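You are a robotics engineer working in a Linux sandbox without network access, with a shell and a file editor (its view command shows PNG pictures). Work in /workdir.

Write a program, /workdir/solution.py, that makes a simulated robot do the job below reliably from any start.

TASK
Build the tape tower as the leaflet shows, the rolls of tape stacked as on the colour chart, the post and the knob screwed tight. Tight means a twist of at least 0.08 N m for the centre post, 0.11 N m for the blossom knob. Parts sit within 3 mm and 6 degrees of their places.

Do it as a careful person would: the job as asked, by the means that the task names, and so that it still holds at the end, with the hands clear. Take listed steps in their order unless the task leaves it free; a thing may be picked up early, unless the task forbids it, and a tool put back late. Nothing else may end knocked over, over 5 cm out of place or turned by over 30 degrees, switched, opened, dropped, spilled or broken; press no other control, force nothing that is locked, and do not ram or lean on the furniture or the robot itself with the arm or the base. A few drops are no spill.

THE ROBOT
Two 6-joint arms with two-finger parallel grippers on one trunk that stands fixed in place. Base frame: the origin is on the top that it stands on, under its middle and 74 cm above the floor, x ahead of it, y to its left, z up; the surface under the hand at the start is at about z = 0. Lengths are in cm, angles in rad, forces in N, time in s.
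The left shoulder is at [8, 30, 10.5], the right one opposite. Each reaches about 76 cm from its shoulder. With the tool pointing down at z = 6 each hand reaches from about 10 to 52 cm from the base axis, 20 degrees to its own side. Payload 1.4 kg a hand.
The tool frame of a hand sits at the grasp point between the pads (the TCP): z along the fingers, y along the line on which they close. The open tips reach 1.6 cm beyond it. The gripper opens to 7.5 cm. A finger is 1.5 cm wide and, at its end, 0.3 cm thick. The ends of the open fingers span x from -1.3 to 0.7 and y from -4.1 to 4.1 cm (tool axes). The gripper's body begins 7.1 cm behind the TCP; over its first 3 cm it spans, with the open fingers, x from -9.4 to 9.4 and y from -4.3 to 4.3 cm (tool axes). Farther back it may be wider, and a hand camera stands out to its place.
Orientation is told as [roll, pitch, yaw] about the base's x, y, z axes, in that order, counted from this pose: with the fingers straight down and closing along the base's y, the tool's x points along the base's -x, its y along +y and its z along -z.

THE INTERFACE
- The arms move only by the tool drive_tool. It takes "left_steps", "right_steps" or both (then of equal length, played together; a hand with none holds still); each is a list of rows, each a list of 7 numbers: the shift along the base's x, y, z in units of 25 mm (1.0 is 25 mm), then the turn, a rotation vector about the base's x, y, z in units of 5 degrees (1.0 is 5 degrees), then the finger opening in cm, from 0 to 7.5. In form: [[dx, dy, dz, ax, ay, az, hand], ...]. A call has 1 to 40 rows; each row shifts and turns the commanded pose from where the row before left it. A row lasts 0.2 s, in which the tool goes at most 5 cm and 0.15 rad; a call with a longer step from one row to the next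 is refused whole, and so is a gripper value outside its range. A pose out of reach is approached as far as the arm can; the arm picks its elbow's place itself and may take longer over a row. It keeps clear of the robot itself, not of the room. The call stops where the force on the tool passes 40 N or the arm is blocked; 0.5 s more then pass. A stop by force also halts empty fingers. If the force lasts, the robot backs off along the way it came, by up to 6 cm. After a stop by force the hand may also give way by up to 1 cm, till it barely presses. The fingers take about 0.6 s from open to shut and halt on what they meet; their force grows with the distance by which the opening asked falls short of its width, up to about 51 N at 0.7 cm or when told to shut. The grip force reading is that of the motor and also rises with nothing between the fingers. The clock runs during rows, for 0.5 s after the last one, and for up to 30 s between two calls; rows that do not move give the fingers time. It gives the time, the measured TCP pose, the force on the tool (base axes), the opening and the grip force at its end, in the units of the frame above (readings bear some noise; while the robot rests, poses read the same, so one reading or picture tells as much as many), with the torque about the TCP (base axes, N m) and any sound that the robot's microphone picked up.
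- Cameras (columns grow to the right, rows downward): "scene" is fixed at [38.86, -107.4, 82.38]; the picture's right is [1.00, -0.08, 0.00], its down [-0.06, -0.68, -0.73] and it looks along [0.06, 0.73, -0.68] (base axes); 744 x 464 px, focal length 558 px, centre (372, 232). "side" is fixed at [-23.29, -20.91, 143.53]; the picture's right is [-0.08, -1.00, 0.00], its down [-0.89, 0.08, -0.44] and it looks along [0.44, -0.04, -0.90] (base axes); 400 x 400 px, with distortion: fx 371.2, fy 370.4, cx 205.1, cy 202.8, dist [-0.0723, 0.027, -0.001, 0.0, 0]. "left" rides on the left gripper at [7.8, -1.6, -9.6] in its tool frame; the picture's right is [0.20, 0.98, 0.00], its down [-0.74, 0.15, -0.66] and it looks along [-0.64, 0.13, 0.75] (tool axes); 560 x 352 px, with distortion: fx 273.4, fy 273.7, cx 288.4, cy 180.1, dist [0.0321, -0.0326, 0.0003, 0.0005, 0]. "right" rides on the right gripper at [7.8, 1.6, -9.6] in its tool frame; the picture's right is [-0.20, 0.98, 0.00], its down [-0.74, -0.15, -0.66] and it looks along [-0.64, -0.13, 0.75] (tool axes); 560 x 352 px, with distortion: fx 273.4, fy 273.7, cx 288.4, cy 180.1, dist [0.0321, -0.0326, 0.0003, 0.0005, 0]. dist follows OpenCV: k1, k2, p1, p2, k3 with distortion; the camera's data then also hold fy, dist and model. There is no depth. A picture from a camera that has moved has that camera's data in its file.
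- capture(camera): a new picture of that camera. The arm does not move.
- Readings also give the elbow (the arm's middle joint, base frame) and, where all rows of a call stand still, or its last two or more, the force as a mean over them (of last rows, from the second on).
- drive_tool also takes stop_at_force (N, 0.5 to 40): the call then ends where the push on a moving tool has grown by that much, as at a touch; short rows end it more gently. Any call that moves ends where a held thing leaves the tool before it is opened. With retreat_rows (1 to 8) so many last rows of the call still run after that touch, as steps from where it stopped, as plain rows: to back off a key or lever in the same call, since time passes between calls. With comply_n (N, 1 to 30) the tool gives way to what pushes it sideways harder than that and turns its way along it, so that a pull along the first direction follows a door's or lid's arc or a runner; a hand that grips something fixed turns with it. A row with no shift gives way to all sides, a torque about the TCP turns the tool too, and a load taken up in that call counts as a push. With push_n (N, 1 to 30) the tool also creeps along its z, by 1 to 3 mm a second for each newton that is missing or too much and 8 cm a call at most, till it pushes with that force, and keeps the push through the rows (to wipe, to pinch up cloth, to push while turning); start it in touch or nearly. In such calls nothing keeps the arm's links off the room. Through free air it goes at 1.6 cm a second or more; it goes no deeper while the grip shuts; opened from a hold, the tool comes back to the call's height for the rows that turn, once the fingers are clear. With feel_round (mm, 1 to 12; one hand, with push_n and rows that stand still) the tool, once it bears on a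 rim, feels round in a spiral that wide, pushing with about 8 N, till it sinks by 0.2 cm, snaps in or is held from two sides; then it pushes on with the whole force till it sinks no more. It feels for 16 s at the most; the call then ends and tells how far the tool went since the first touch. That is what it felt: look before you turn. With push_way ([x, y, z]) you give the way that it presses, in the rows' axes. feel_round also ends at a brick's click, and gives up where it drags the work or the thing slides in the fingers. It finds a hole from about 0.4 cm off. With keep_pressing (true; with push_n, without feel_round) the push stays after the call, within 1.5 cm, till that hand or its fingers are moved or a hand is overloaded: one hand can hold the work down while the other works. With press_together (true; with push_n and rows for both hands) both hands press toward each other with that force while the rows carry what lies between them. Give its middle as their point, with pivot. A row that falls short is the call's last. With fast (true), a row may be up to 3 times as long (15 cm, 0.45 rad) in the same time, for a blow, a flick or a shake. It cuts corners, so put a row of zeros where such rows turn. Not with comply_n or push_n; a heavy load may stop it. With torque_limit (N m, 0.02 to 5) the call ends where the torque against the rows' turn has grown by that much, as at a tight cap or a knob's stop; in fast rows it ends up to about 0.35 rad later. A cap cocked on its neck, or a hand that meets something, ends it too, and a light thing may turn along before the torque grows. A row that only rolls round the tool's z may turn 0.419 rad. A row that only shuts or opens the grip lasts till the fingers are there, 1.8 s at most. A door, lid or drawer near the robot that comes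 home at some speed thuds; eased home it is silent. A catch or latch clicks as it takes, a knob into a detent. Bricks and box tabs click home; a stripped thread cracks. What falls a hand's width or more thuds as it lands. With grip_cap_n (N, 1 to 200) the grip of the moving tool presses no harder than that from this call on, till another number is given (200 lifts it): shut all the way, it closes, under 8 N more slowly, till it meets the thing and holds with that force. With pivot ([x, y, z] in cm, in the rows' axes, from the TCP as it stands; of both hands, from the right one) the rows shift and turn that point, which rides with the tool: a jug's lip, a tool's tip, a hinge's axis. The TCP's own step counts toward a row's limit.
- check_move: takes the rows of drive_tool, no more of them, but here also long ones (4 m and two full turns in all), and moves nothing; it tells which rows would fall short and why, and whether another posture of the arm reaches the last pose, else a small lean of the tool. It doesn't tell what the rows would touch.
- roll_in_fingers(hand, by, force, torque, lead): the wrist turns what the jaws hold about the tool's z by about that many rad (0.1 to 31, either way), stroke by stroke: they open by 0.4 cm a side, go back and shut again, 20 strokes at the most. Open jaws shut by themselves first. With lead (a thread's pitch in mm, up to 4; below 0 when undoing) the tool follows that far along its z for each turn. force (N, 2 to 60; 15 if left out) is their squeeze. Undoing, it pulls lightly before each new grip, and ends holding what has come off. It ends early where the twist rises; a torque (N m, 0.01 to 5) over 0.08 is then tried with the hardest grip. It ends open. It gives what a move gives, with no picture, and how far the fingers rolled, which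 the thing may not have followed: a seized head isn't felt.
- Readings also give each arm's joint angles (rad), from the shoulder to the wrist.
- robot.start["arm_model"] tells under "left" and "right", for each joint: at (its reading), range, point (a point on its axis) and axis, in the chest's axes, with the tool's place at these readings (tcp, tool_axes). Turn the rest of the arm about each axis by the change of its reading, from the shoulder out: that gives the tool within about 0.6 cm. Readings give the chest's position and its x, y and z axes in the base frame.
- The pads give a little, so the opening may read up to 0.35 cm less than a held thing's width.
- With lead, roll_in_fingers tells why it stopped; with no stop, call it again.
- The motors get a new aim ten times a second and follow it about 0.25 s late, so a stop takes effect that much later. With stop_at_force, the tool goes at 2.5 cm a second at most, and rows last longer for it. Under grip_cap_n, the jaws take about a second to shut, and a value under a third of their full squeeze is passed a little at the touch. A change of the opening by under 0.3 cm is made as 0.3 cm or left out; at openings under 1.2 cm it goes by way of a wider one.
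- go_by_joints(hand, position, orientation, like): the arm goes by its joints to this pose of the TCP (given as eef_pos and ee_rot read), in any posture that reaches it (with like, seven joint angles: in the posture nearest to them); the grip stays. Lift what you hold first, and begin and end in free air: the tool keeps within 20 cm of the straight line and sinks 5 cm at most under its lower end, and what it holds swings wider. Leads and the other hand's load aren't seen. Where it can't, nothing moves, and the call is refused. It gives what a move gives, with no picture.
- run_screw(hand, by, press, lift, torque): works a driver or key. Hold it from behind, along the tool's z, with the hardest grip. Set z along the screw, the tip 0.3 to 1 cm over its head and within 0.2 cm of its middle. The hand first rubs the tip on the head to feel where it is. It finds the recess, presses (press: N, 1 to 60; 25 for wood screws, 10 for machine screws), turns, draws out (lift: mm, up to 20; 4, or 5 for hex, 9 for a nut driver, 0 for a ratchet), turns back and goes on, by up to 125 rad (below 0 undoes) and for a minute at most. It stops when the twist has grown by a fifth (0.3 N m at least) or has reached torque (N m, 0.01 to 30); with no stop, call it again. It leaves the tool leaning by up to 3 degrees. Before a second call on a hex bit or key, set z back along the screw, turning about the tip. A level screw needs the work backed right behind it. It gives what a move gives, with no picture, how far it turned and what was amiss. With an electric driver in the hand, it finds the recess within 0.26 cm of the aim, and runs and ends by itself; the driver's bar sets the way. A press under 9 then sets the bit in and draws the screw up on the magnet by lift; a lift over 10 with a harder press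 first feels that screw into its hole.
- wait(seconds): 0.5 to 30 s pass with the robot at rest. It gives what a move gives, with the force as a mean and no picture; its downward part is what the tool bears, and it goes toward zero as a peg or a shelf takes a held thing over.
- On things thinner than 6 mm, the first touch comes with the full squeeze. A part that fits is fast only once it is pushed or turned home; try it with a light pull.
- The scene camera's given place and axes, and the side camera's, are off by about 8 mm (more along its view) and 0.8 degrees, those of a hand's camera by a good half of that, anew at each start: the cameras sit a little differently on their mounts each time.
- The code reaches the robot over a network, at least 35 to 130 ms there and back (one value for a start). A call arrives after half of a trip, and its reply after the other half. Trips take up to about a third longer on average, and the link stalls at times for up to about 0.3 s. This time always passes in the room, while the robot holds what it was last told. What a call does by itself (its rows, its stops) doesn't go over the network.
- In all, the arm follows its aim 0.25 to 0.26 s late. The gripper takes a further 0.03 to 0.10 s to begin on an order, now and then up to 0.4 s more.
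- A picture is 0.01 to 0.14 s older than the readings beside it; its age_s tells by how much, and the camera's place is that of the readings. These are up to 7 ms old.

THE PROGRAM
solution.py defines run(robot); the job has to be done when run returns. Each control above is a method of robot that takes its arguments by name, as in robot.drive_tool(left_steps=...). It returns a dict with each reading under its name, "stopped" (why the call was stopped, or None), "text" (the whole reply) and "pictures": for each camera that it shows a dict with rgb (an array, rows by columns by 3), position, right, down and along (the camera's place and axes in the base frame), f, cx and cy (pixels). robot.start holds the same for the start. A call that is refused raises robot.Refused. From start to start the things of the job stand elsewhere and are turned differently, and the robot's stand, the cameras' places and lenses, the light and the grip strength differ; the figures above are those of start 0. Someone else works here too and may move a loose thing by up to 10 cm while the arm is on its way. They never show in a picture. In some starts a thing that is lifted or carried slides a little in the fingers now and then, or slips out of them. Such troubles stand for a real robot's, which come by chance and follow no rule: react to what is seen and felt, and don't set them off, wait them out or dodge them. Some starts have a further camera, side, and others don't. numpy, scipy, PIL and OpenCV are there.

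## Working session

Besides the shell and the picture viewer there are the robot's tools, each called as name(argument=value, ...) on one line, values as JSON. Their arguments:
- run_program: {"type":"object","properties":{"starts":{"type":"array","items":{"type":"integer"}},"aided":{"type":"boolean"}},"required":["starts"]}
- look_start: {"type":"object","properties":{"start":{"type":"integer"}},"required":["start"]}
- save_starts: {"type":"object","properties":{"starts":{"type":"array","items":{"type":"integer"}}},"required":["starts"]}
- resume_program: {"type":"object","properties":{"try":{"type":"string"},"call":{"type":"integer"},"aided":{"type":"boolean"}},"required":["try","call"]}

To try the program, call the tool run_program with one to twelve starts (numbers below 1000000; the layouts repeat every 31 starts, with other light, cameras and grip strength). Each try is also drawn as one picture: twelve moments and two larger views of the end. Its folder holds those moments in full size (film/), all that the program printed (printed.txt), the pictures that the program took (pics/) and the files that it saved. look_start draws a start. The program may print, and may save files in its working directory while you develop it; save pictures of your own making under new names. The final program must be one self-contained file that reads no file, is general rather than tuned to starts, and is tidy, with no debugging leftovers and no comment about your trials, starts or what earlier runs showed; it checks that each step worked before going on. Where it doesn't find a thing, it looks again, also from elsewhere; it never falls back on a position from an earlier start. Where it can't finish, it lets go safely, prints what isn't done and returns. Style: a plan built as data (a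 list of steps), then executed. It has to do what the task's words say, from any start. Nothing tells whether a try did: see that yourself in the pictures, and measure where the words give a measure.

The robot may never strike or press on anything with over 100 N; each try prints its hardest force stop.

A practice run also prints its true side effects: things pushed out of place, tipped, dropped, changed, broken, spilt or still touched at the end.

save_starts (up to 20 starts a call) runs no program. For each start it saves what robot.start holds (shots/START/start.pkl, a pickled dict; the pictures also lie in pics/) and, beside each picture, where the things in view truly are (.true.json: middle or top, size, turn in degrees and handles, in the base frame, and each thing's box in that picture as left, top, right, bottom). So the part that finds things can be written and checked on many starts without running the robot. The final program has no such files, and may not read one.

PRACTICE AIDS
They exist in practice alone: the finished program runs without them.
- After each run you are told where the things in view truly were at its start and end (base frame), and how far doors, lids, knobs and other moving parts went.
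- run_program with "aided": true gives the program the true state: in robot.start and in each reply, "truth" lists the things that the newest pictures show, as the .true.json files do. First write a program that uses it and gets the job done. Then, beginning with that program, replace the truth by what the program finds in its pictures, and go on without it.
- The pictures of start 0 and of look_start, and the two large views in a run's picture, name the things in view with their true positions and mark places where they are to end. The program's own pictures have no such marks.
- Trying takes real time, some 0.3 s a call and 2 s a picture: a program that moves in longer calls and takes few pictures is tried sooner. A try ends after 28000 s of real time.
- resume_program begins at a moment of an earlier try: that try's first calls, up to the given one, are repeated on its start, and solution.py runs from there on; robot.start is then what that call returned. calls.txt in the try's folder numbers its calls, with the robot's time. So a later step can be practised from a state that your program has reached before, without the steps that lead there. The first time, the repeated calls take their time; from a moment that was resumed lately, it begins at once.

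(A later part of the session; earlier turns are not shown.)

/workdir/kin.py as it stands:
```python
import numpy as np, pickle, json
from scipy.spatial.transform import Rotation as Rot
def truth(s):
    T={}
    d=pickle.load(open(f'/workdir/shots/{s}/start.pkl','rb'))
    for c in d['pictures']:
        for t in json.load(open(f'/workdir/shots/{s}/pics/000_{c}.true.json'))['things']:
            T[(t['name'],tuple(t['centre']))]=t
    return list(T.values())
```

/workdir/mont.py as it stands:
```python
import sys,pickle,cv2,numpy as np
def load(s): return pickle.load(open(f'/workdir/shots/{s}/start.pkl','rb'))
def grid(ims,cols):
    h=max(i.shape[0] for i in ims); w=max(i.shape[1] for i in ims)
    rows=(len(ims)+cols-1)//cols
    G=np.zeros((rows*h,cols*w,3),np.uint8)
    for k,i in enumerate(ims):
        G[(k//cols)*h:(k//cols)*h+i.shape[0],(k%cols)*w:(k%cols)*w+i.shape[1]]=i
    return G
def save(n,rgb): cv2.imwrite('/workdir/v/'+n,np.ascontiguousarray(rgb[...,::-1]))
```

View /workdir/v/a.png

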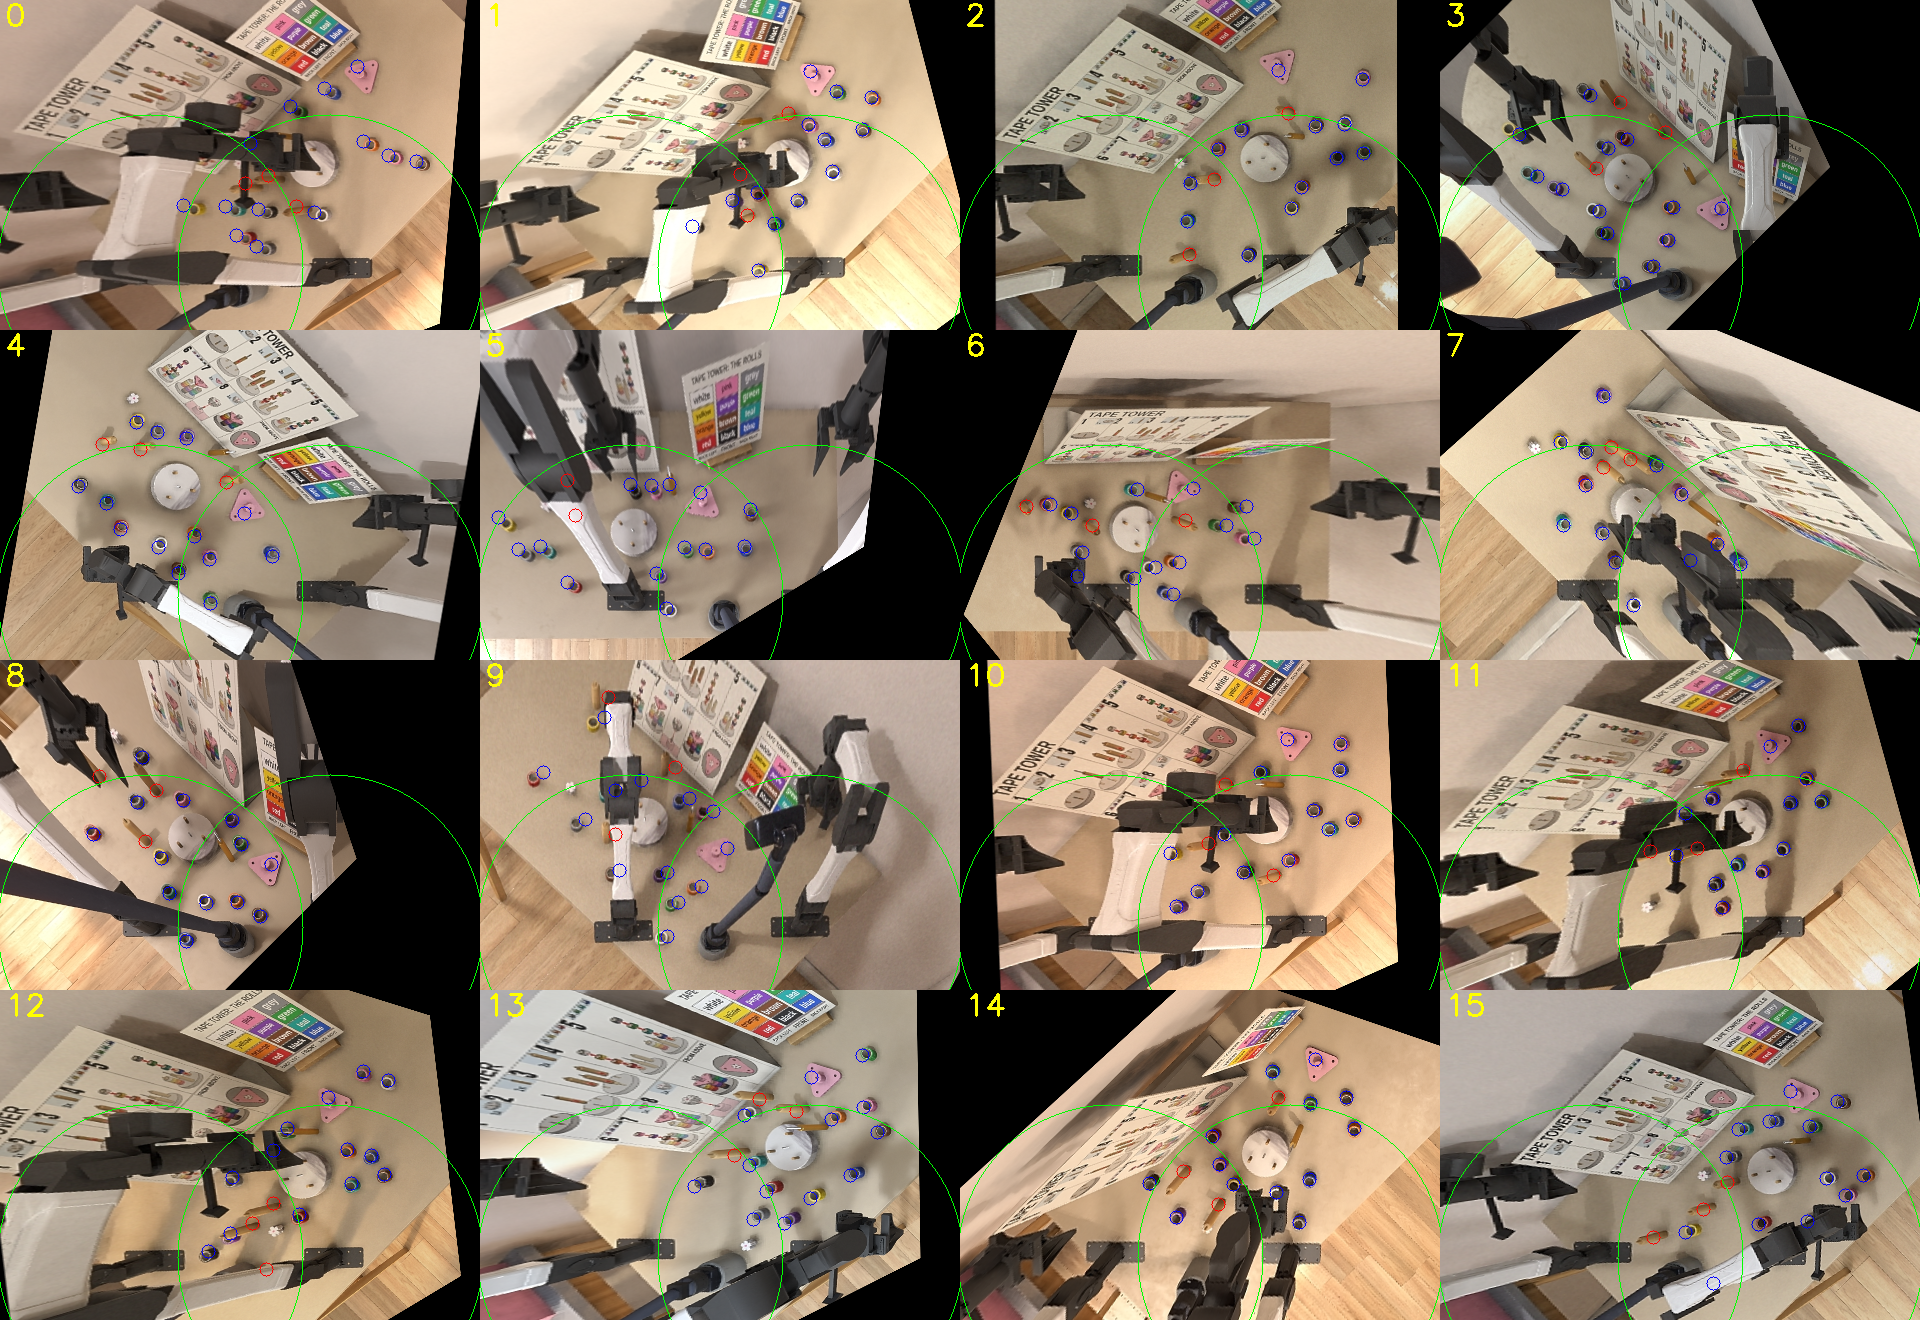

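```bash
cd /workdir; cat >> kin.py <<'E'

def rv(v): return Rot.from_rotvec(v).as_matrix()
def logR(R): return Rot.from_matrix(R).as_rotvec()
DOWN=np.diag([-1.,1,-1])
def rpy(r): return Rot.from_euler('xyz',r).as_matrix()@DOWN
class Kin:
    def __init__(s,m,chest):
        k=[0,1,3,4,5,6]
        s.q0=np.array(m['at'])[k]; s.lim=np.array(m['range'])[k]
        s.pt=np.array(m['point'])[k]+chest; ax=np.array(m['axis'])[k]; s.ax=ax/np.linalg.norm(ax,axis=1)[:,None]
        s.tcp=np.array(m['tcp'])+chest
        U,_,V=np.linalg.svd(np.array(m['tool_axes']).T); s.R0=U@V
    def fk(s,q,full=False):
        R=np.eye(3); t=np.zeros(3); P=[];A=[]
        for i in range(6):
            P.append(R@s.pt[i]+t); A.append(R@s.ax[i])
            Ri=rv(s.ax[i]*(q[i]-s.q0[i])); t=t+R@(s.pt[i]-Ri@s.pt[i]); R=R@Ri
        if full: return R@s.tcp+t,R@s.R0,np.array(P),np.array(A)
        return R@s.tcp+t,R@s.R0
    def ik(s,p,R,q=None):
        q=s.q0.copy() if q is None else np.array(q,float)
        for it in range(100):
            pp,RR,P,A=s.fk(q,True)
            e=np.r_[p-pp,20*logR(R@RR.T)]
            if np.abs(e).max()<1e-3: break
            J=np.vstack([np.cross(A,pp-P).T,20*A.T])
            dq=np.linalg.solve(J.T@J+0.3*np.eye(6),J.T@e); dq*=min(1,0.3/np.abs(dq).max())
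            q=np.clip(q+dq,s.lim[:,0],s.lim[:,1])
        return q,np.linalg.norm(e)
def pose(az,tilt,roll=0):
    return rv([0,0,az])@rv([0,-tilt,0])@DOWN@rv([0,0,roll])
E
python3 -c "
from mont import *
from kin import *
np.set_printoptions(precision=2,suppress=True,linewidth=200)
d=load(13); K=Kin(d['arm_model']['right'],np.array([0,0,10.5]))
print(K.fk(K.q0),d['right_eef_pos'],rpy(d['right_ee_rot']))
for tilt in (-30,-20,-10,0,10,20,30,40,45,50,60,70):
  out=[]
  for z in (1,5,10,14,18,25):
    ok=[]; q=np.array([0,0.4,1.3,1.3,1.57,0])
    for r in np.arange(30,80,1.):
        q1,e=K.ik(np.array([6+r,-30,z]),pose(0,np.radians(tilt)),q)
        if e<0.05: ok.append(r); q=q1
    q=np.array([0,0.4,1.3,1.3,1.57,0])
    for r in np.arange(29,3,-1.):
        q1,e=K.ik(np.array([6+r,-30,z]),pose(0,np.radians(tilt)),q)
        if e<0.05: ok.append(r); q=q1
    out.append(f'z{z}:{min(ok):.0f}-{max(ok):.0f}' if ok else f'z{z}:none')
  print(tilt,out)
for s in (0,8): print(truth(s)[0]['centre'],truth(s+31)[0]['centre'])
"
```

```text
(array([ 18.66, -62.83,  12.  ]), array([[-1.  ,  0.  , -0.01],
       [ 0.  ,  1.  , -0.01],
       [ 0.01, -0.01, -1.  ]])) [18.66, -62.83, 12.0] [[-1.    0.   -0.01]
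 [ 0.    1.   -0.01]
 [ 0.01 -0.01 -1.  ]]
-30 ['z1:4-30', 'z5:4-26', 'z10:6-14', 'z14:none', 'z18:none', 'z25:none']
-20 ['z1:4-36', 'z5:4-32', 'z10:4-25', 'z14:none', 'z18:none', 'z25:none']
-10 ['z1:4-41', 'z5:4-39', 'z10:4-33', 'z14:13-25', 'z18:none', 'z25:none']
0 ['z1:4-46', 'z5:4-45', 'z10:4-41', 'z14:9-36', 'z18:21-23', 'z25:none']
10 ['z1:4-51', 'z5:4-49', 'z10:4-47', 'z14:7-44', 'z18:12-39', 'z25:none']
20 ['z1:4-55', 'z5:4-54', 'z10:4-52', 'z14:6-49', 'z18:9-46', 'z25:20-35']
30 ['z1:6-60', 'z5:4-58', 'z10:4-56', 'z14:5-54', 'z18:7-51', 'z25:13-45']
40 ['z1:11-64', 'z5:9-63', 'z10:4-61', 'z14:4-59', 'z18:5-57', 'z25:9-51']
45 ['z1:13-66', 'z5:11-65', 'z10:7-63', 'z14:4-61', 'z18:5-59', 'z25:7-54']
50 ['z1:15-68', 'z5:14-67', 'z10:10-65', 'z14:5-64', 'z18:4-62', 'z25:6-57']
60 ['z1:27-71', 'z5:18-71', 'z10:15-69', 'z14:12-68', 'z18:6-66', 'z25:4-62']
70 ['z1:32-74', 'z5:29-74', 'z10:20-73', 'z14:17-72', 'z18:14-70', 'z25:4-67']
[33.7, -1.7, 3.8] [33.7, -1.7, 3.8]
[56.2, 46.8, 3.8] [56.2, 46.8, 3.8]
```

```bash
cd /workdir; cat > dev.py <<'E'
import numpy as np, pickle, sys
from kin import *
class Dev:
    def __init__(s,robot,hand):
        s.r=robot; s.h=hand; s.last=robot.start; s.log=[]
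        s.K=Kin(robot.start['arm_model'][hand],np.array([0,0,10.5])) if 'arm_model' in robot.start else None
        s.cp,s.cR=s.read(); s.w=7.5; s.o=np.array([6,30 if hand=='left' else -30,0.])
    def read(s): return np.array(s.last[s.h+'_eef_pos']),rpy(s.last[s.h+'_ee_rot'])
    def rows(s,p,R,step=3.0,rs=0.12):
        d=p-s.cp; w=logR(R@s.cR.T); n=int(max(1,np.ceil(np.linalg.norm(d)/step),np.ceil(np.linalg.norm(w)/rs)))
        return [[*(d/n/2.5),*(w/n/np.radians(5)),s.w] for _ in range(n)]
    def go(s,p,R,step=3.0,rest=0,**k):
        p=np.array(p,float)
        rows=s.rows(p,R,step)+[[0]*6+[s.w]]*rest
        for i in range(0,len(rows),40):
            s.last=s.r.drive_tool(**{s.h+'_steps':[[float(x) for x in r] for r in rows[i:i+40]]},**k)
        s.cp,s.cR=p,R; s.show('go')
        return s.last
    def show(s,tag):
        a,b=s.read(); L=s.last
        print(tag,'t',L['time'],'cmd',s.cp.round(2),'err',(a-s.cp).round(2),np.degrees(logR(b@s.cR.T)).round(1),'F',L[s.h+'_force'],'w',L[s.h+'_width'],L[s.h+'_finger_force'],L['stopped'],list(L.get('pictures',{})))
    def cap(s,cam=None,tag=''):
        c=s.r.capture(camera=cam or s.h); c=dict(c); c['last']={k:v for k,v in s.last.items() if k!='pictures'}; c['cmd']=(s.cp,s.cR); c['tag']=tag
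        s.log.append(c); return c
    def save(s): pickle.dump(s.log,open('log.pkl','wb'))
    def pol(s,r,az,z): return s.o+[r*np.cos(az),r*np.sin(az),z]
E
cat > solution.py <<'E'
import sys; sys.path.insert(0,'/workdir')
from dev import *
def run(robot):
    np.set_printoptions(suppress=True,linewidth=200)
    D=Dev(robot,'right'); rad=np.radians
    D.go(D.cp+[0,0,2],D.cR); print(D.last['text']); print(list(D.last))
    D.go(D.cp,D.cR); D.go(D.cp,D.cR)
    c=D.cap(); print({k:v for k,v in c.items() if k not in('pictures','last','truth')})
    print(robot.check_move(right_steps=[[0,0,10,0,0,0,7.5]]))
    for r,az,z,t,ro in [(30,-40,16,10,0),(25,-20,17,5,0),(25,8,17,5,0),(18,8,15,0,0),(12,8,14,0,0),(25,30,17,5,0),(25,55,17,5,0),(20,55,15,0,0),(20,30,15,0,45),(25,8,15,0,60),(25,8,15,0,-60),(25,8,15,0,0),(33,8,14,0,0),(38,8,14,10,0),(38,8,14,20,0),(38,8,14,30,0),(30,8,14,30,0),(30,8,25,25,0),(38,-15,14,10,0),(45,-15,12,15,0),(52,-15,12,30,0),(58,-15,12,42,0),(45,-15,12,15,0),(33,8,14,0,0),(33,8,8,0,0),(30,8,7,10,0),(33,8,14,0,0)]:
        D.go(D.pol(r,rad(az),z),pose(rad(az),rad(t),rad(ro)),rest=2); D.cap()
    D.cap('scene'); D.save()
E
```

```text
(no output)
```

run_program(starts=[13], aided=true)

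```text
start 13: the program ran to its end; ended at 55 s after 60 calls; force stops 0; side effects: none; picture: runs/004_start13/film.png
truly, at the start (base frame, cm): wooden spindle middle [54.6, -25.4, 3.8], turned -140.0 degrees; wooden spindle middle [58.5, -13.0, 3.8], turned -71.0 degrees; wooden spindle middle [39.9, -4.8, 3.8], turned 70.0 degrees; red tape roll middle [28.0, -15.5, 0.8], turned -92.0 degrees; orange tape roll middle [52.0, -37.2, 0.8], turned 137.0 degrees; yellow tape roll middle [25.5, -30.1, 0.8], turned -87.0 degrees; white tape roll middle [53.2, -8.3, 0.8], turned 108.0 degrees; blue tape roll middle [33.1, -43.6, 0.8], turned 55.0 degrees; teal tape roll middle [36.6, -9.9, 0.8], turned -119.0 degrees; green tape roll middle [73.3, -47.5, 0.8], turned -39.0 degrees; grey tape roll middle [18.5, -11.0, 0.8], turned 84.0 degrees; black tape roll middle [29.6, 8.4, 0.8], turned -7.0 degrees; brown tape roll middle [47.4, -52.5, 0.8], turned 86.0 degrees; purple tape roll middle [17.3, -21.6, 0.8], turned 38.0 degrees; pink tape roll middle [55.9, -47.7, 0.8], turned 153.0 degrees; pink top plate middle [65.9, -30.4, 1.0], turned 133.0 degrees
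truly, at the end (base frame, cm): wooden spindle middle [54.6, -25.4, 3.8], turned -140.0 degrees; wooden spindle middle [58.5, -13.0, 3.8], turned -71.0 degrees; wooden spindle middle [39.9, -4.8, 3.8], turned 70.0 degrees; red tape roll middle [28.0, -15.5, 0.8], turned -92.0 degrees; orange tape roll middle [52.0, -37.2, 0.8], turned 137.0 degrees; yellow tape roll middle [25.5, -30.1, 0.8], turned -87.0 degrees; white tape roll middle [53.2, -8.3, 0.8], turned 108.0 degrees; blue tape roll middle [33.1, -43.6, 0.8], turned 55.0 degrees; teal tape roll middle [36.6, -9.9, 0.8], turned -119.0 degrees; green tape roll middle [73.3, -47.5, 0.8], turned -39.0 degrees; grey tape roll middle [18.5, -11.0, 0.8], turned 84.0 degrees; black tape roll middle [29.6, 8.4, 0.8], turned -7.0 degrees; brown tape roll middle [47.4, -52.5, 0.8], turned 86.0 degrees; purple tape roll middle [17.3, -21.6, 0.8], turned 38.0 degrees; pink tape roll middle [55.9, -47.7, 0.8], turned 153.0 degrees; pink top plate middle [65.9, -30.4, 1.0], turned 133.0 degrees
1] [ 0.1  0.1 -0.3] F [-1.3, -0.2, -0.6] w 7.51 0.1 None []
go t 15.5 cmd [20.34 -9.52 17.  ] err [-0.07  0.12  0.01] [0.1 0.1 0. ] F [0.9, -0.3, 0.0] w 7.51 0.0 None []
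go t 16.9 cmd [ 17.47 -13.62  15.  ] err [-0.05  0.17  0.15] [ 0.1 -0.1  0.1] F [0.7, 0.9, 1.0] w 7.51 0.1 None []
go t 20.1 cmd [ 23.32 -20.    15.  ] err [ 0.01  0.09 -0.07] [-0.2  0.2  0.5] F [-0.2, -0.2, 1.5] w 7.51 0.1 None []
go t 22.3 cmd [ 30.76 -26.52  15.  ] err [-0.28 -0.04  0.05] [-0.1 -0.2  0.4] F [-1.5, 0.0, -0.3] w 7.51 0.1 None []
go t 26.9 cmd [ 30.76 -26.52  15.  ] err [-0.09 -0.01  0.04] [ 0.2 -0.1  0. ] F [1.4, -1.5, 0.1] w 7.51 0.0 None []
go t 29.8 cmd [ 30.76 -26.52  15.  ] err [-0.07 -0.03  0.  ] [0.1 0.  0.4] F [-1.1, -0.6, -0.5] w 7.51 0.0 None []
go t 31.4 cmd [ 38.68 -25.41  14.  ] err [ 0.05 -0.05  0.11] [ 0.  -0.3  0.2] F [-1.4, -0.1, -0.5] w 7.51 0.1 None []
go t 32.8 cmd [ 43.63 -24.71  14.  ] err [-0.02  0.06  0.05] [-0.   0.1  0. ] F [-2.1, -0.6, -0.7] w 7.51 0.1 None []
go t 34.2 cmd [ 43.63 -24.71  14.  ] err [ 0.11  0.04 -0.04] [-0.1  0.2 -0. ] F [1.0, -0.8, 0.7] w 7.51 0.1 None []
go t 35.6 cmd [ 43.63 -24.71  14.  ] err [ 0.03 -0.01 -0.08] [-0.   0.2  0.1] F [1.3, 0.6, -0.1] w 7.51 0.0 None []
go t 37.2 cmd [ 35.71 -25.82  14.  ] err [ 0.11 -0.1  -0.1 ] [-0.1 -0.1  0. ] F [0.2, 0.5, 2.0] w 7.51 0.0 None []
go t 39.1 cmd [ 35.71 -25.82  25.  ] err [-0.1  -0.09 -0.13] [ 0.  -0.2  0.1] F [-0.6, -0.6, -0.9] w 7.51 0.1 None []
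go t 41.5 cmd [ 42.71 -39.84  14.  ] err [ 0.04 -0.01 -0.07] [ 0.1 -0.5  0. ] F [-1.5, 0.7, -0.3] w 7.51 0.1 None []
go t 43.1 cmd [ 49.47 -41.65  12.  ] err [ 0.03 -0.02  0.04] [ 0.1 -0.1  0.2] F [-2.4, -0.8, -1.3] w 7.51 0.1 None []
go t 44.7 cmd [ 56.23 -43.46  12.  ] err [-0.07  0.05  0.27] [-0.1 -0.1  0.2] F [-0.4, 0.7, 0.9] w 7.51 0.1 None []
go t 46.3 cmd [ 62.02 -45.01  12.  ] err [-0.1   0.03  0.13] [-0.1 -0.1  0.3] F [-2.0, 0.4, -0.5] w 7.51 0.1 None []
go t 48.4 cmd [ 49.47 -41.65  12.  ] err [-0.05  0.02 -0.41] [ 0.1  0.2 -0.2] F [3.3, -1.3, 1.6] w 7.51 0.0 None []
go t 50.8 cmd [ 38.68 -25.41  14.  ] err [-0.01  0.08  0.04] [ 0.3 -0.3  0.2] F [2.6, -0.2, -0.3] w 7.51 0.0 None []
go t 52.2 cmd [ 38.68 -25.41   8.  ] err [-0.3   0.13  0.22] [ 0.3 -0.2  0.3] F [1.1, 0.1, -0.1] w 7.51 0.0 None []
go t 53.6 cmd [ 35.71 -25.82   7.  ] err [-0.06  0.   -0.18] [-0.   0.2  0.1] F [1.4, 0.6, 0.0] w 7.51 0.0 None []
go t 55.3 cmd [ 38.68 -25.41  14.  ] err [-0.24 -0.06  0.04] [ 0.1 -0.2  0.2] F [-1.6, 0.3, -0.7] w 7.51 0.1 None []
```

```bash
cd /workdir; ls runs/004_start13 runs/004_start13/pics | head -20; head -c 3500 runs/004_start13/printed.txt | cut -c1-900; head -5 runs/004_start13/calls.txt; python3 -c "
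from mont import *
L=pickle.load(open('runs/004_start13/log.pkl','rb'))
save('a.png',grid([L[i]['pictures']['right']['rgb'] for i in (2,3,4,5,7,10,13,18,22,25,26,16)],3))
print(L[3].keys(), L[3]['truth'][:2] if isinstance(L[3]['truth'],list) else L[3]['truth'])
"
```

```text
runs/004_start13:
calls.txt
film
film.png
log.pkl
pics
printed.txt
solution.py

runs/004_start13/pics:
000_left.json
000_left.png
000_right.json
000_right.png
000_scene.json
000_scene.png
000_side.json
000_side.png
004_right.json
004_right.png
go t 0.8 cmd [ 18.66 -62.83  14.  ] err [ 0.06 -0.02 -0.05] [-0.3 -0.2  0.1] F [-1.8, 1.7, -1.6] w 7.51 0.0 None []
time: 0.8
left_eef_pos: [30.79, 29.7, 11.62]
left_ee_rot: [-0.005, 0.007, -0.002]
left_force: [-0.4, 0.2, -0.3]
left_torque: [0.01, -0.02, 0.0]
left_width: 7.51
left_finger_force: 0.0
left_joint angles: [0.009, 0.082, 0.0, 1.777, 1.29, 1.566, 0.007]
left_elbow: [10.12, 30.0, 36.79]
right_eef_pos: [18.72, -62.85, 13.95]
right_ee_rot: [-0.019, 0.004, -0.003]
right_force: [-1.8, 1.7, -1.6]
right_torque: [-0.08, -0.02, 0.02]
right_width: 7.51
right_finger_force: 0.0
right_joint angles: [-1.086, 0.374, 0.0, 1.323, 1.429, 1.583, -1.082]
right_elbow: [11.4, -40.3, 35.12]
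right joints allow a turn about the tool's z of: [3.316, -0.873]
chest position: [0.01, -0.01, 10.5]
chest axes: [[1.0, 0.0, 0.0], [0.0, 1.0, 0.0], [0.0, 0.0, 1.0]]
['stopped', 'text', 'time', 'left_eef_pos', 'left_ee_rot', 'left_force', 'left_torque', 'left_width', 'left_finger_force', 'left_joint angles', 'left_elbow', 'right_eef_pos', 'right_ee_rot', 'right_force', 'right_torque', 'right_width', 'right_finger_force', 'right_joint angles', 'right_elbow', "right joints allow a turn about the tool's z of", 'chest position', 'chest axes', 'truth', 'pictures']
go t 1.5 cmd [ 18.66 -62.83  14.  ] err [ 0.04 -0.04 -0.04] [-0.3 -0.2  0.1] F [-1.3, 1.9, -0.6] w 7.51 0.1 None []
go t 2.3 cmd [ 18.66 -62.83  14.  ] err [ 0.04 -0.04 -0.04] [-0.3 -0.2  0.1] F [-0.3, 1.3, 0.1] w 7.51 0.1 None []
{'stopped': None, 'text': 'taken', 'taken': '', 'cmd': (array([ 18.66, -62.83,  14.  ]), array([[-0.9999675 ,  0.0039016 , -0.0070552 ],
       [ 0.00399989,  0.99989439, -0.01397143],
       [ 0.00699994, -0.0139992 , -0.9998775 ]])), 'tag': ''}
{'stopped': None, 'text': 'right hand would fall short: row 1 (row 1: joint 4 at its end (1 is at the shoulder); short by 22.8 cm and 0.0 rad; no clear posture reaches the last pose from here)', 'right hand would fall short': 'row 1 (row 1: joint 4 at its end (1 is at the shoulder); short by 22.8 cm and 0.0 rad; no clear posture reaches the last pose from here)', 'truth': [{'name': 'wooden spindle', 'centre': [54.6, -25.4, 3.8], 'size': [2.7, 2.7, 7.5], 'yaw': -140.0, 'tilt': 0, 'foot_top_z': [0.0, 7.5]}, {'name': 'wooden spindle', 'centre': [58.5, -13.0, 3.8], 'size': [2.7, 2.7, 7.5], 'yaw': -71.0, 'tilt': 0, 'foot_top_z': [0.0, 7.5]}, {'name': 'wooden spindle', 'centre': [39.9, -4.8, 3.8], 'size': [2.7, 2.7, 7.5], 'yaw': 70.0, 'tilt': 0, 'foot_top_z':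 [0.0, 7.5]}, {'name': 'red tape roll', 'centre': [28.0, -15.5, 0.8], 'size': [4.1, 4.1, 1.5], 'yaw': -92.0, 'tilt': 0, 'foot_top_z': [0.
1 0.8 s drive_tool
2 1.5 s drive_tool
3 2.3 s drive_tool
4 2.3 s capture
5 2.4 s check_move
dict_keys(['stopped', 'text', 'taken', 'truth', 'pictures', 'last', 'cmd', 'tag']) [{'name': 'wooden spindle', 'centre': [54.6, -25.4, 3.8], 'size': [2.7, 2.7, 7.5], 'yaw': -140.0, 'tilt': 0, 'foot_top_z': [0.0, 7.5]}, {'name': 'wooden spindle', 'centre': [58.5, -13.0, 3.8], 'size': [2.7, 2.7, 7.5], 'yaw': -71.0, 'tilt': 0, 'foot_top_z': [0.0, 7.5]}]
```

View /workdir/v/a.png

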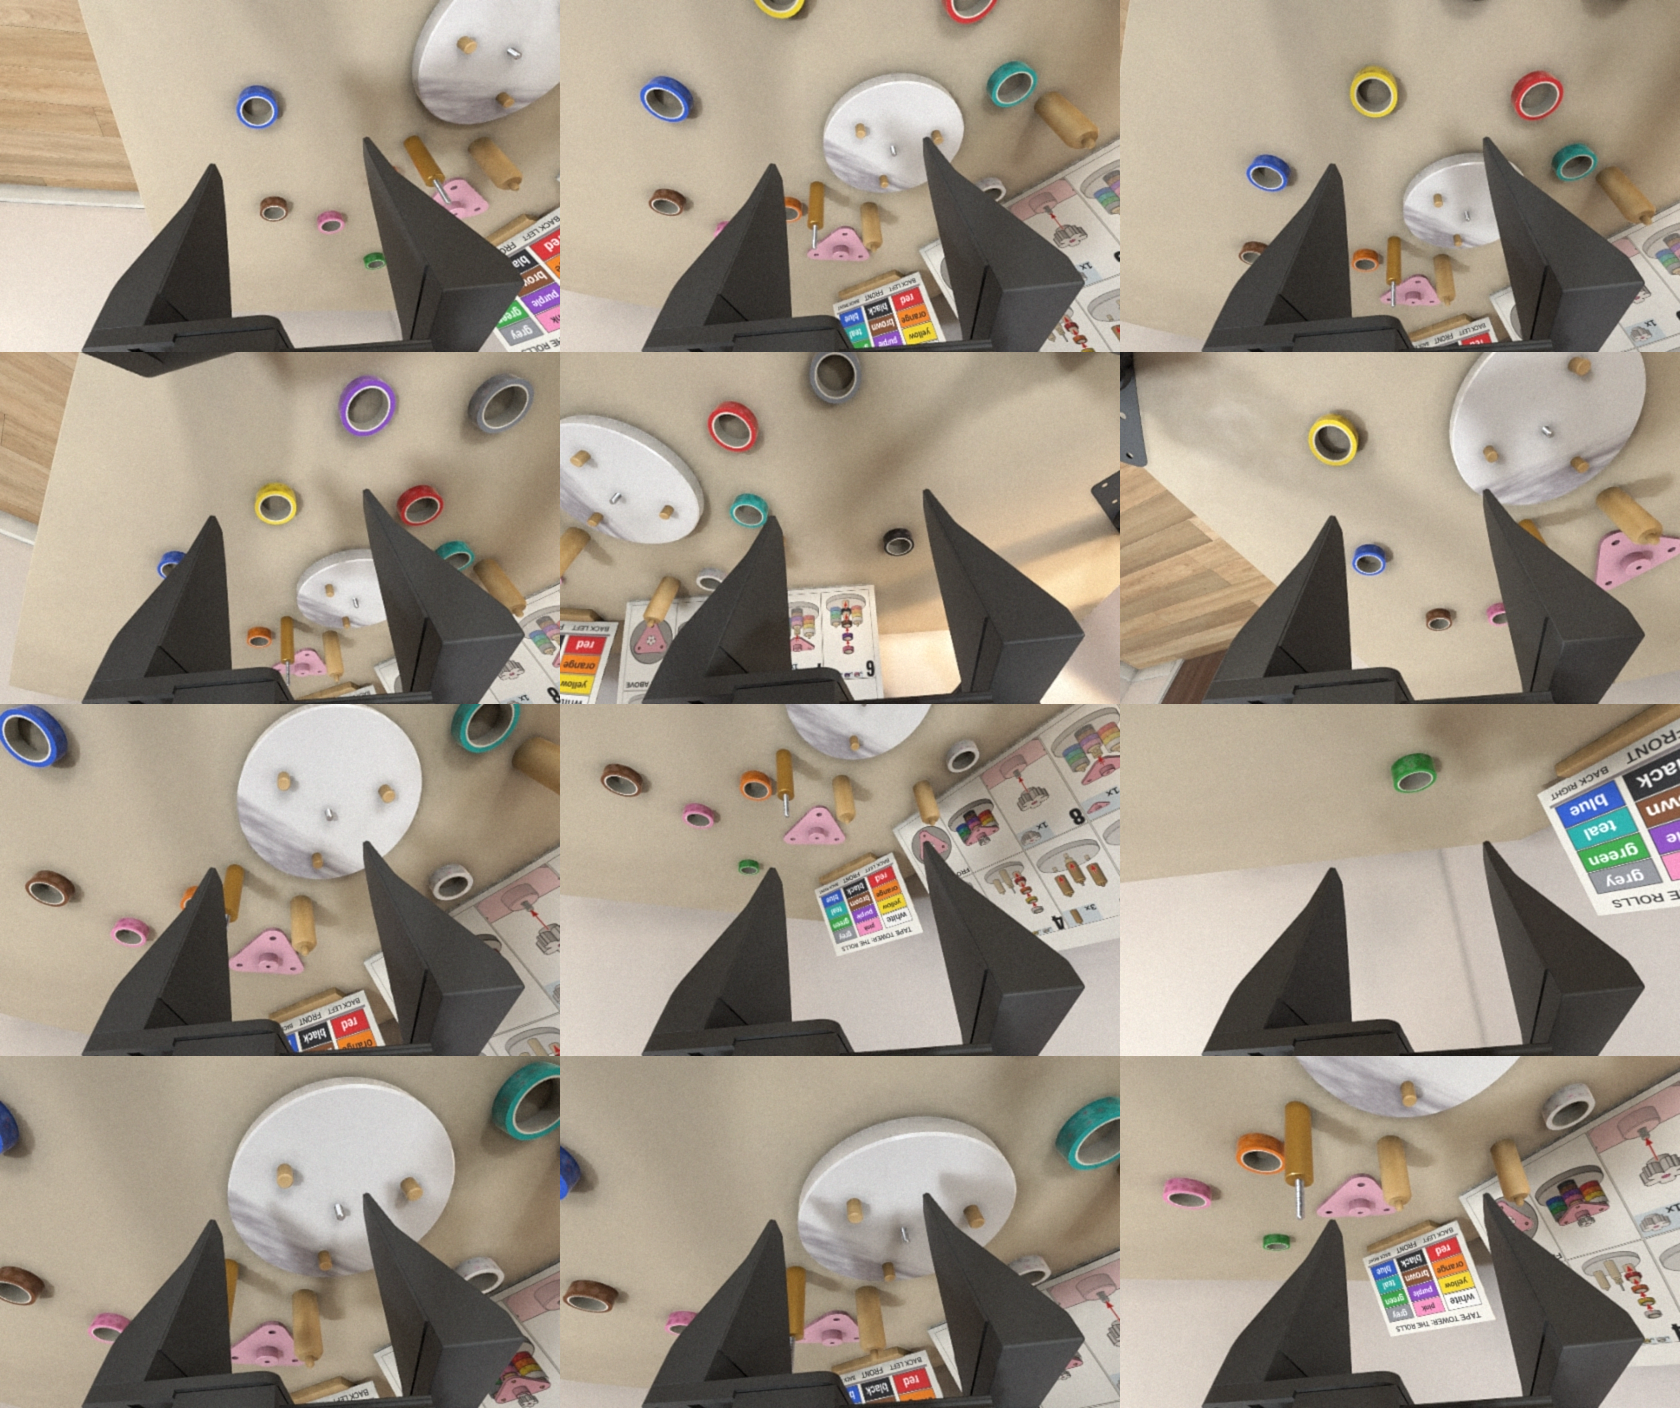

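```bash
cd /workdir; cat > exp1.py <<'E'
from mont import *
from kin import *
from scipy.optimize import least_squares
from scipy.ndimage import map_coordinates,gaussian_filter
np.set_printoptions(precision=2,suppress=True,linewidth=200)
def proj(p,R,t,X):
    Y=(X-t)@R; x=Y[...,0]/Y[...,2]; y=Y[...,1]/Y[...,2]
    k=p.get('dist',np.zeros(5)); r2=x*x+y*y; g=1+k[0]*r2+k[1]*r2*r2
    return np.stack([p['f']*(x*g+2*k[2]*x*y+k[3]*(r2+2*x*x))+p['cx'],p.get('fy',p['f'])*(y*g+k[2]*(r2+2*y*y)+2*k[3]*x*y)+p['cy']],-1)
def camR(p):
    U,_,V=np.linalg.svd(np.stack([p['right'],p['down'],p['along']],1)); return U@V
th=np.linspace(0,2*np.pi,48,endpoint=False); CIR=np.stack([np.cos(th),np.sin(th),0*th],1)
def boxfit(c,cam):
    p=c['pictures'][cam]; R0=camR(p); t0=p['position']
    T=[t for t in c['truth'] if 'box' in t and 'plate' not in t['name'] and t['box'][0]>0 and t['box'][1]>0 and t['box'][2]<p['rgb'].shape[1] and t['box'][3]<p['rgb'].shape[0]]
    def res(x):
        o=[]
        for t in T:
            a=CIR*t['size'][0]/2+[*t['centre'][:2],0]; X=np.vstack([a,a+[0,0,t['size'][2]]])
            u=proj(p,rv(x[:3])@R0,t0+x[3:],X); b=np.array(t['box'])
            o+=list((u.min(0)+u.max(0))/2-(b[:2]+b[2:])/2)
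        return np.r_[o,x[:3]*2,x[3:]*.1]
    s=least_squares(res,np.zeros(6),loss='soft_l1')
    return s.x,len(T),np.sqrt(np.mean(s.fun**2))
if __name__=='__main__':
  L=pickle.load(open(sys.argv[1]+'/log.pkl','rb'))
  for i,c in enumerate(L[:-1]):
    cam=list(c['pictures'])[0]
    x,n,e=boxfit(c,cam); p=c['pictures'][cam]; tcp=np.array(c['last'][cam+'_eef_pos'])
    dt=rv(x[:3])@(tcp-p['position'])+p['position']+x[3:]-tcp
    Rt=rpy(c['last'][cam+'_ee_rot'])
    print(i,n,round(e,2),'q',np.array(c['last'][cam+'_joint angles'])[[0,1,3,4,5,6]],'rot',np.degrees(x[:3]),'tool',np.degrees(x[:3]@Rt),'cam',x[3:],'tcp',dt)
E
python3 exp1.py runs/004_start13
```

```text
0 0 0.0 q [-1.09  0.37  1.32  1.43  1.58 -1.08] rot [0. 0. 0.] tool [0. 0. 0.] cam [0. 0. 0.] tcp [0. 0. 0.]
1 0 0.0 q [-0.69  0.13  1.54  1.31  1.57  0.  ] rot [0. 0. 0.] tool [0. 0. 0.] cam [0. 0. 0.] tcp [0. 0. 0.]
2 0 0.0 q [-0.35  0.01  1.64  1.41  1.57  0.  ] rot [0. 0. 0.] tool [0. 0. 0.] cam [0. 0. 0.] tcp [0. 0. 0.]
3 0 0.0 q [0.14 0.02 1.62 1.42 1.57 0.  ] rot [0. 0. 0.] tool [0. 0. 0.] cam [0. 0. 0.] tcp [0. 0. 0.]
4 0 0.0 q [ 0.14 -0.18  1.89  1.42  1.57 -0.  ] rot [0. 0. 0.] tool [0. 0. 0.] cam [0. 0. 0.] tcp [0. 0. 0.]
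5 0 0.0 q [ 0.13 -0.41  2.1   1.46  1.57 -0.01] rot [0. 0. 0.] tool [0. 0. 0.] cam [0. 0. 0.] tcp [0. 0. 0.]
6 0 0.0 q [0.52 0.01 1.62 1.41 1.57 0.01] rot [0. 0. 0.] tool [0. 0. 0.] cam [0. 0. 0.] tcp [0. 0. 0.]
7 0 0.0 q [0.96 0.02 1.61 1.42 1.57 0.  ] rot [0. 0. 0.] tool [0. 0. 0.] cam [0. 0. 0.] tcp [0. 0. 0.]
8 0 0.0 q [ 0.96 -0.1   1.81  1.43  1.57  0.  ] rot [0. 0. 0.] tool [0. 0. 0.] cam [0. 0. 0.] tcp [0. 0. 0.]
9 0 0.0 q [ 0.4  -0.14  1.86  1.43  1.57  0.65] rot [0. 0. 0.] tool [0. 0. 0.] cam [0. 0. 0.] tcp [0. 0. 0.]
10 0 0.0 q [0.   0.   1.72 1.41 1.57 0.9 ] rot [0. 0. 0.] tool [0. 0. 0.] cam [0. 0. 0.] tcp [0. 0. 0.]
11 0 0.0 q [ 0.28  0.01  1.72  1.42  1.57 -0.91] rot [0. 0. 0.] tool [0. 0. 0.] cam [0. 0. 0.] tcp [0. 0. 0.]
12 0 0.0 q [ 0.14  0.08  1.64  1.42  1.57 -0.01] rot [0. 0. 0.] tool [0. 0. 0.] cam [0. 0. 0.] tcp [0. 0. 0.]
13 0 0.0 q [ 0.14  0.4   1.28  1.46  1.57 -0.01] rot [0. 0. 0.] tool [0. 0. 0.] cam [0. 0. 0.] tcp [0. 0. 0.]
14 0 0.0 q [0.14 0.44 1.21 1.32 1.57 0.  ] rot [0. 0. 0.] tool [0. 0. 0.] cam [0. 0. 0.] tcp [0. 0. 0.]
15 0 0.0 q [0.14 0.27 1.46 1.07 1.57 0.  ] rot [0. 0. 0.] tool [0. 0. 0.] cam [0. 0. 0.] tcp [0. 0. 0.]
16 0 0.0 q [ 0.14  0.1   1.7   0.82  1.57 -0.  ] rot [0. 0. 0.] tool [0. 0. 0.] cam [0. 0. 0.] tcp [0. 0. 0.]
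17 0 0.0 q [ 0.14 -0.2   2.    0.83  1.57 -0.  ] rot [0. 0. 0.] tool [0. 0. 0.] cam [0. 0. 0.] tcp [0. 0. 0.]
18 0 0.0 q [ 0.14 -0.03  1.36  1.37  1.57 -0.  ] rot [0. 0. 0.] tool [0. 0. 0.] cam [0. 0. 0.] tcp [0. 0. 0.]
19 0 0.0 q [-0.26  0.44  1.22  1.31  1.57 -0.  ] rot [0. 0. 0.] tool [0. 0. 0.] cam [0. 0. 0.] tcp [0. 0. 0.]
20 0 0.0 q [-0.26  0.67  0.94  1.27  1.57 -0.  ] rot [0. 0. 0.] tool [0. 0. 0.] cam [0. 0. 0.] tcp [0. 0. 0.]
21 0 0.0 q [-0.26  0.69  0.94  0.98  1.57 -0.  ] rot [0. 0. 0.] tool [0. 0. 0.] cam [0. 0. 0.] tcp [0. 0. 0.]
22 0 0.0 q [-0.26  0.75  0.94  0.72  1.57 -0.01] rot [0. 0. 0.] tool [0. 0. 0.] cam [0. 0. 0.] tcp [0. 0. 0.]
23 0 0.0 q [-0.26  0.67  0.96  1.26  1.57  0.  ] rot [0. 0. 0.] tool [0. 0. 0.] cam [0. 0. 0.] tcp [0. 0. 0.]
24 0 0.0 q [ 0.14  0.4   1.28  1.46  1.57 -0.  ] rot [0. 0. 0.] tool [0. 0. 0.] cam [0. 0. 0.] tcp [0. 0. 0.]
25 0 0.0 q [ 0.14  0.39  1.53  1.22  1.57 -0.  ] rot [0. 0. 0.] tool [0. 0. 0.] cam [0. 0. 0.] tcp [0. 0. 0.]
26 0 0.0 q [0.14 0.13 1.89 0.94 1.57 0.  ] rot [0. 0. 0.] tool [0. 0. 0.] cam [0. 0. 0.] tcp [0. 0. 0.]
27 0 0.0 q [ 0.14  0.39  1.29  1.45  1.57 -0.  ] rot [0. 0. 0.] tool [0. 0. 0.] cam [0. 0. 0.] tcp [0. 0. 0.]
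```

```bash
cd /workdir; python3 -c "
from mont import *
L=pickle.load(open('runs/004_start13/log.pkl','rb'))
def cr(i,x,y,w=90,f=5,cam='right'):
    im=L[i]['pictures'][cam]['rgb']; return cv2.resize(im[max(0,y-w//2):y+w//2,max(0,x-w//2):x+w//2],None,fx=f,fy=f,interpolation=cv2.INTER_CUBIC)
save('a.png',grid([cr(5,368,55),cr(5,498,52),cr(7,338,190),cr(16,450,55),cr(16,180,80),cr(16,180,140),cr(16,272,120),cr(16,235,140),cr(25,310,135),cr(25,385,135),cr(26,260,90),cr(28,340,255,90,5,'scene')],4))
"
```

```text
(no output)
```

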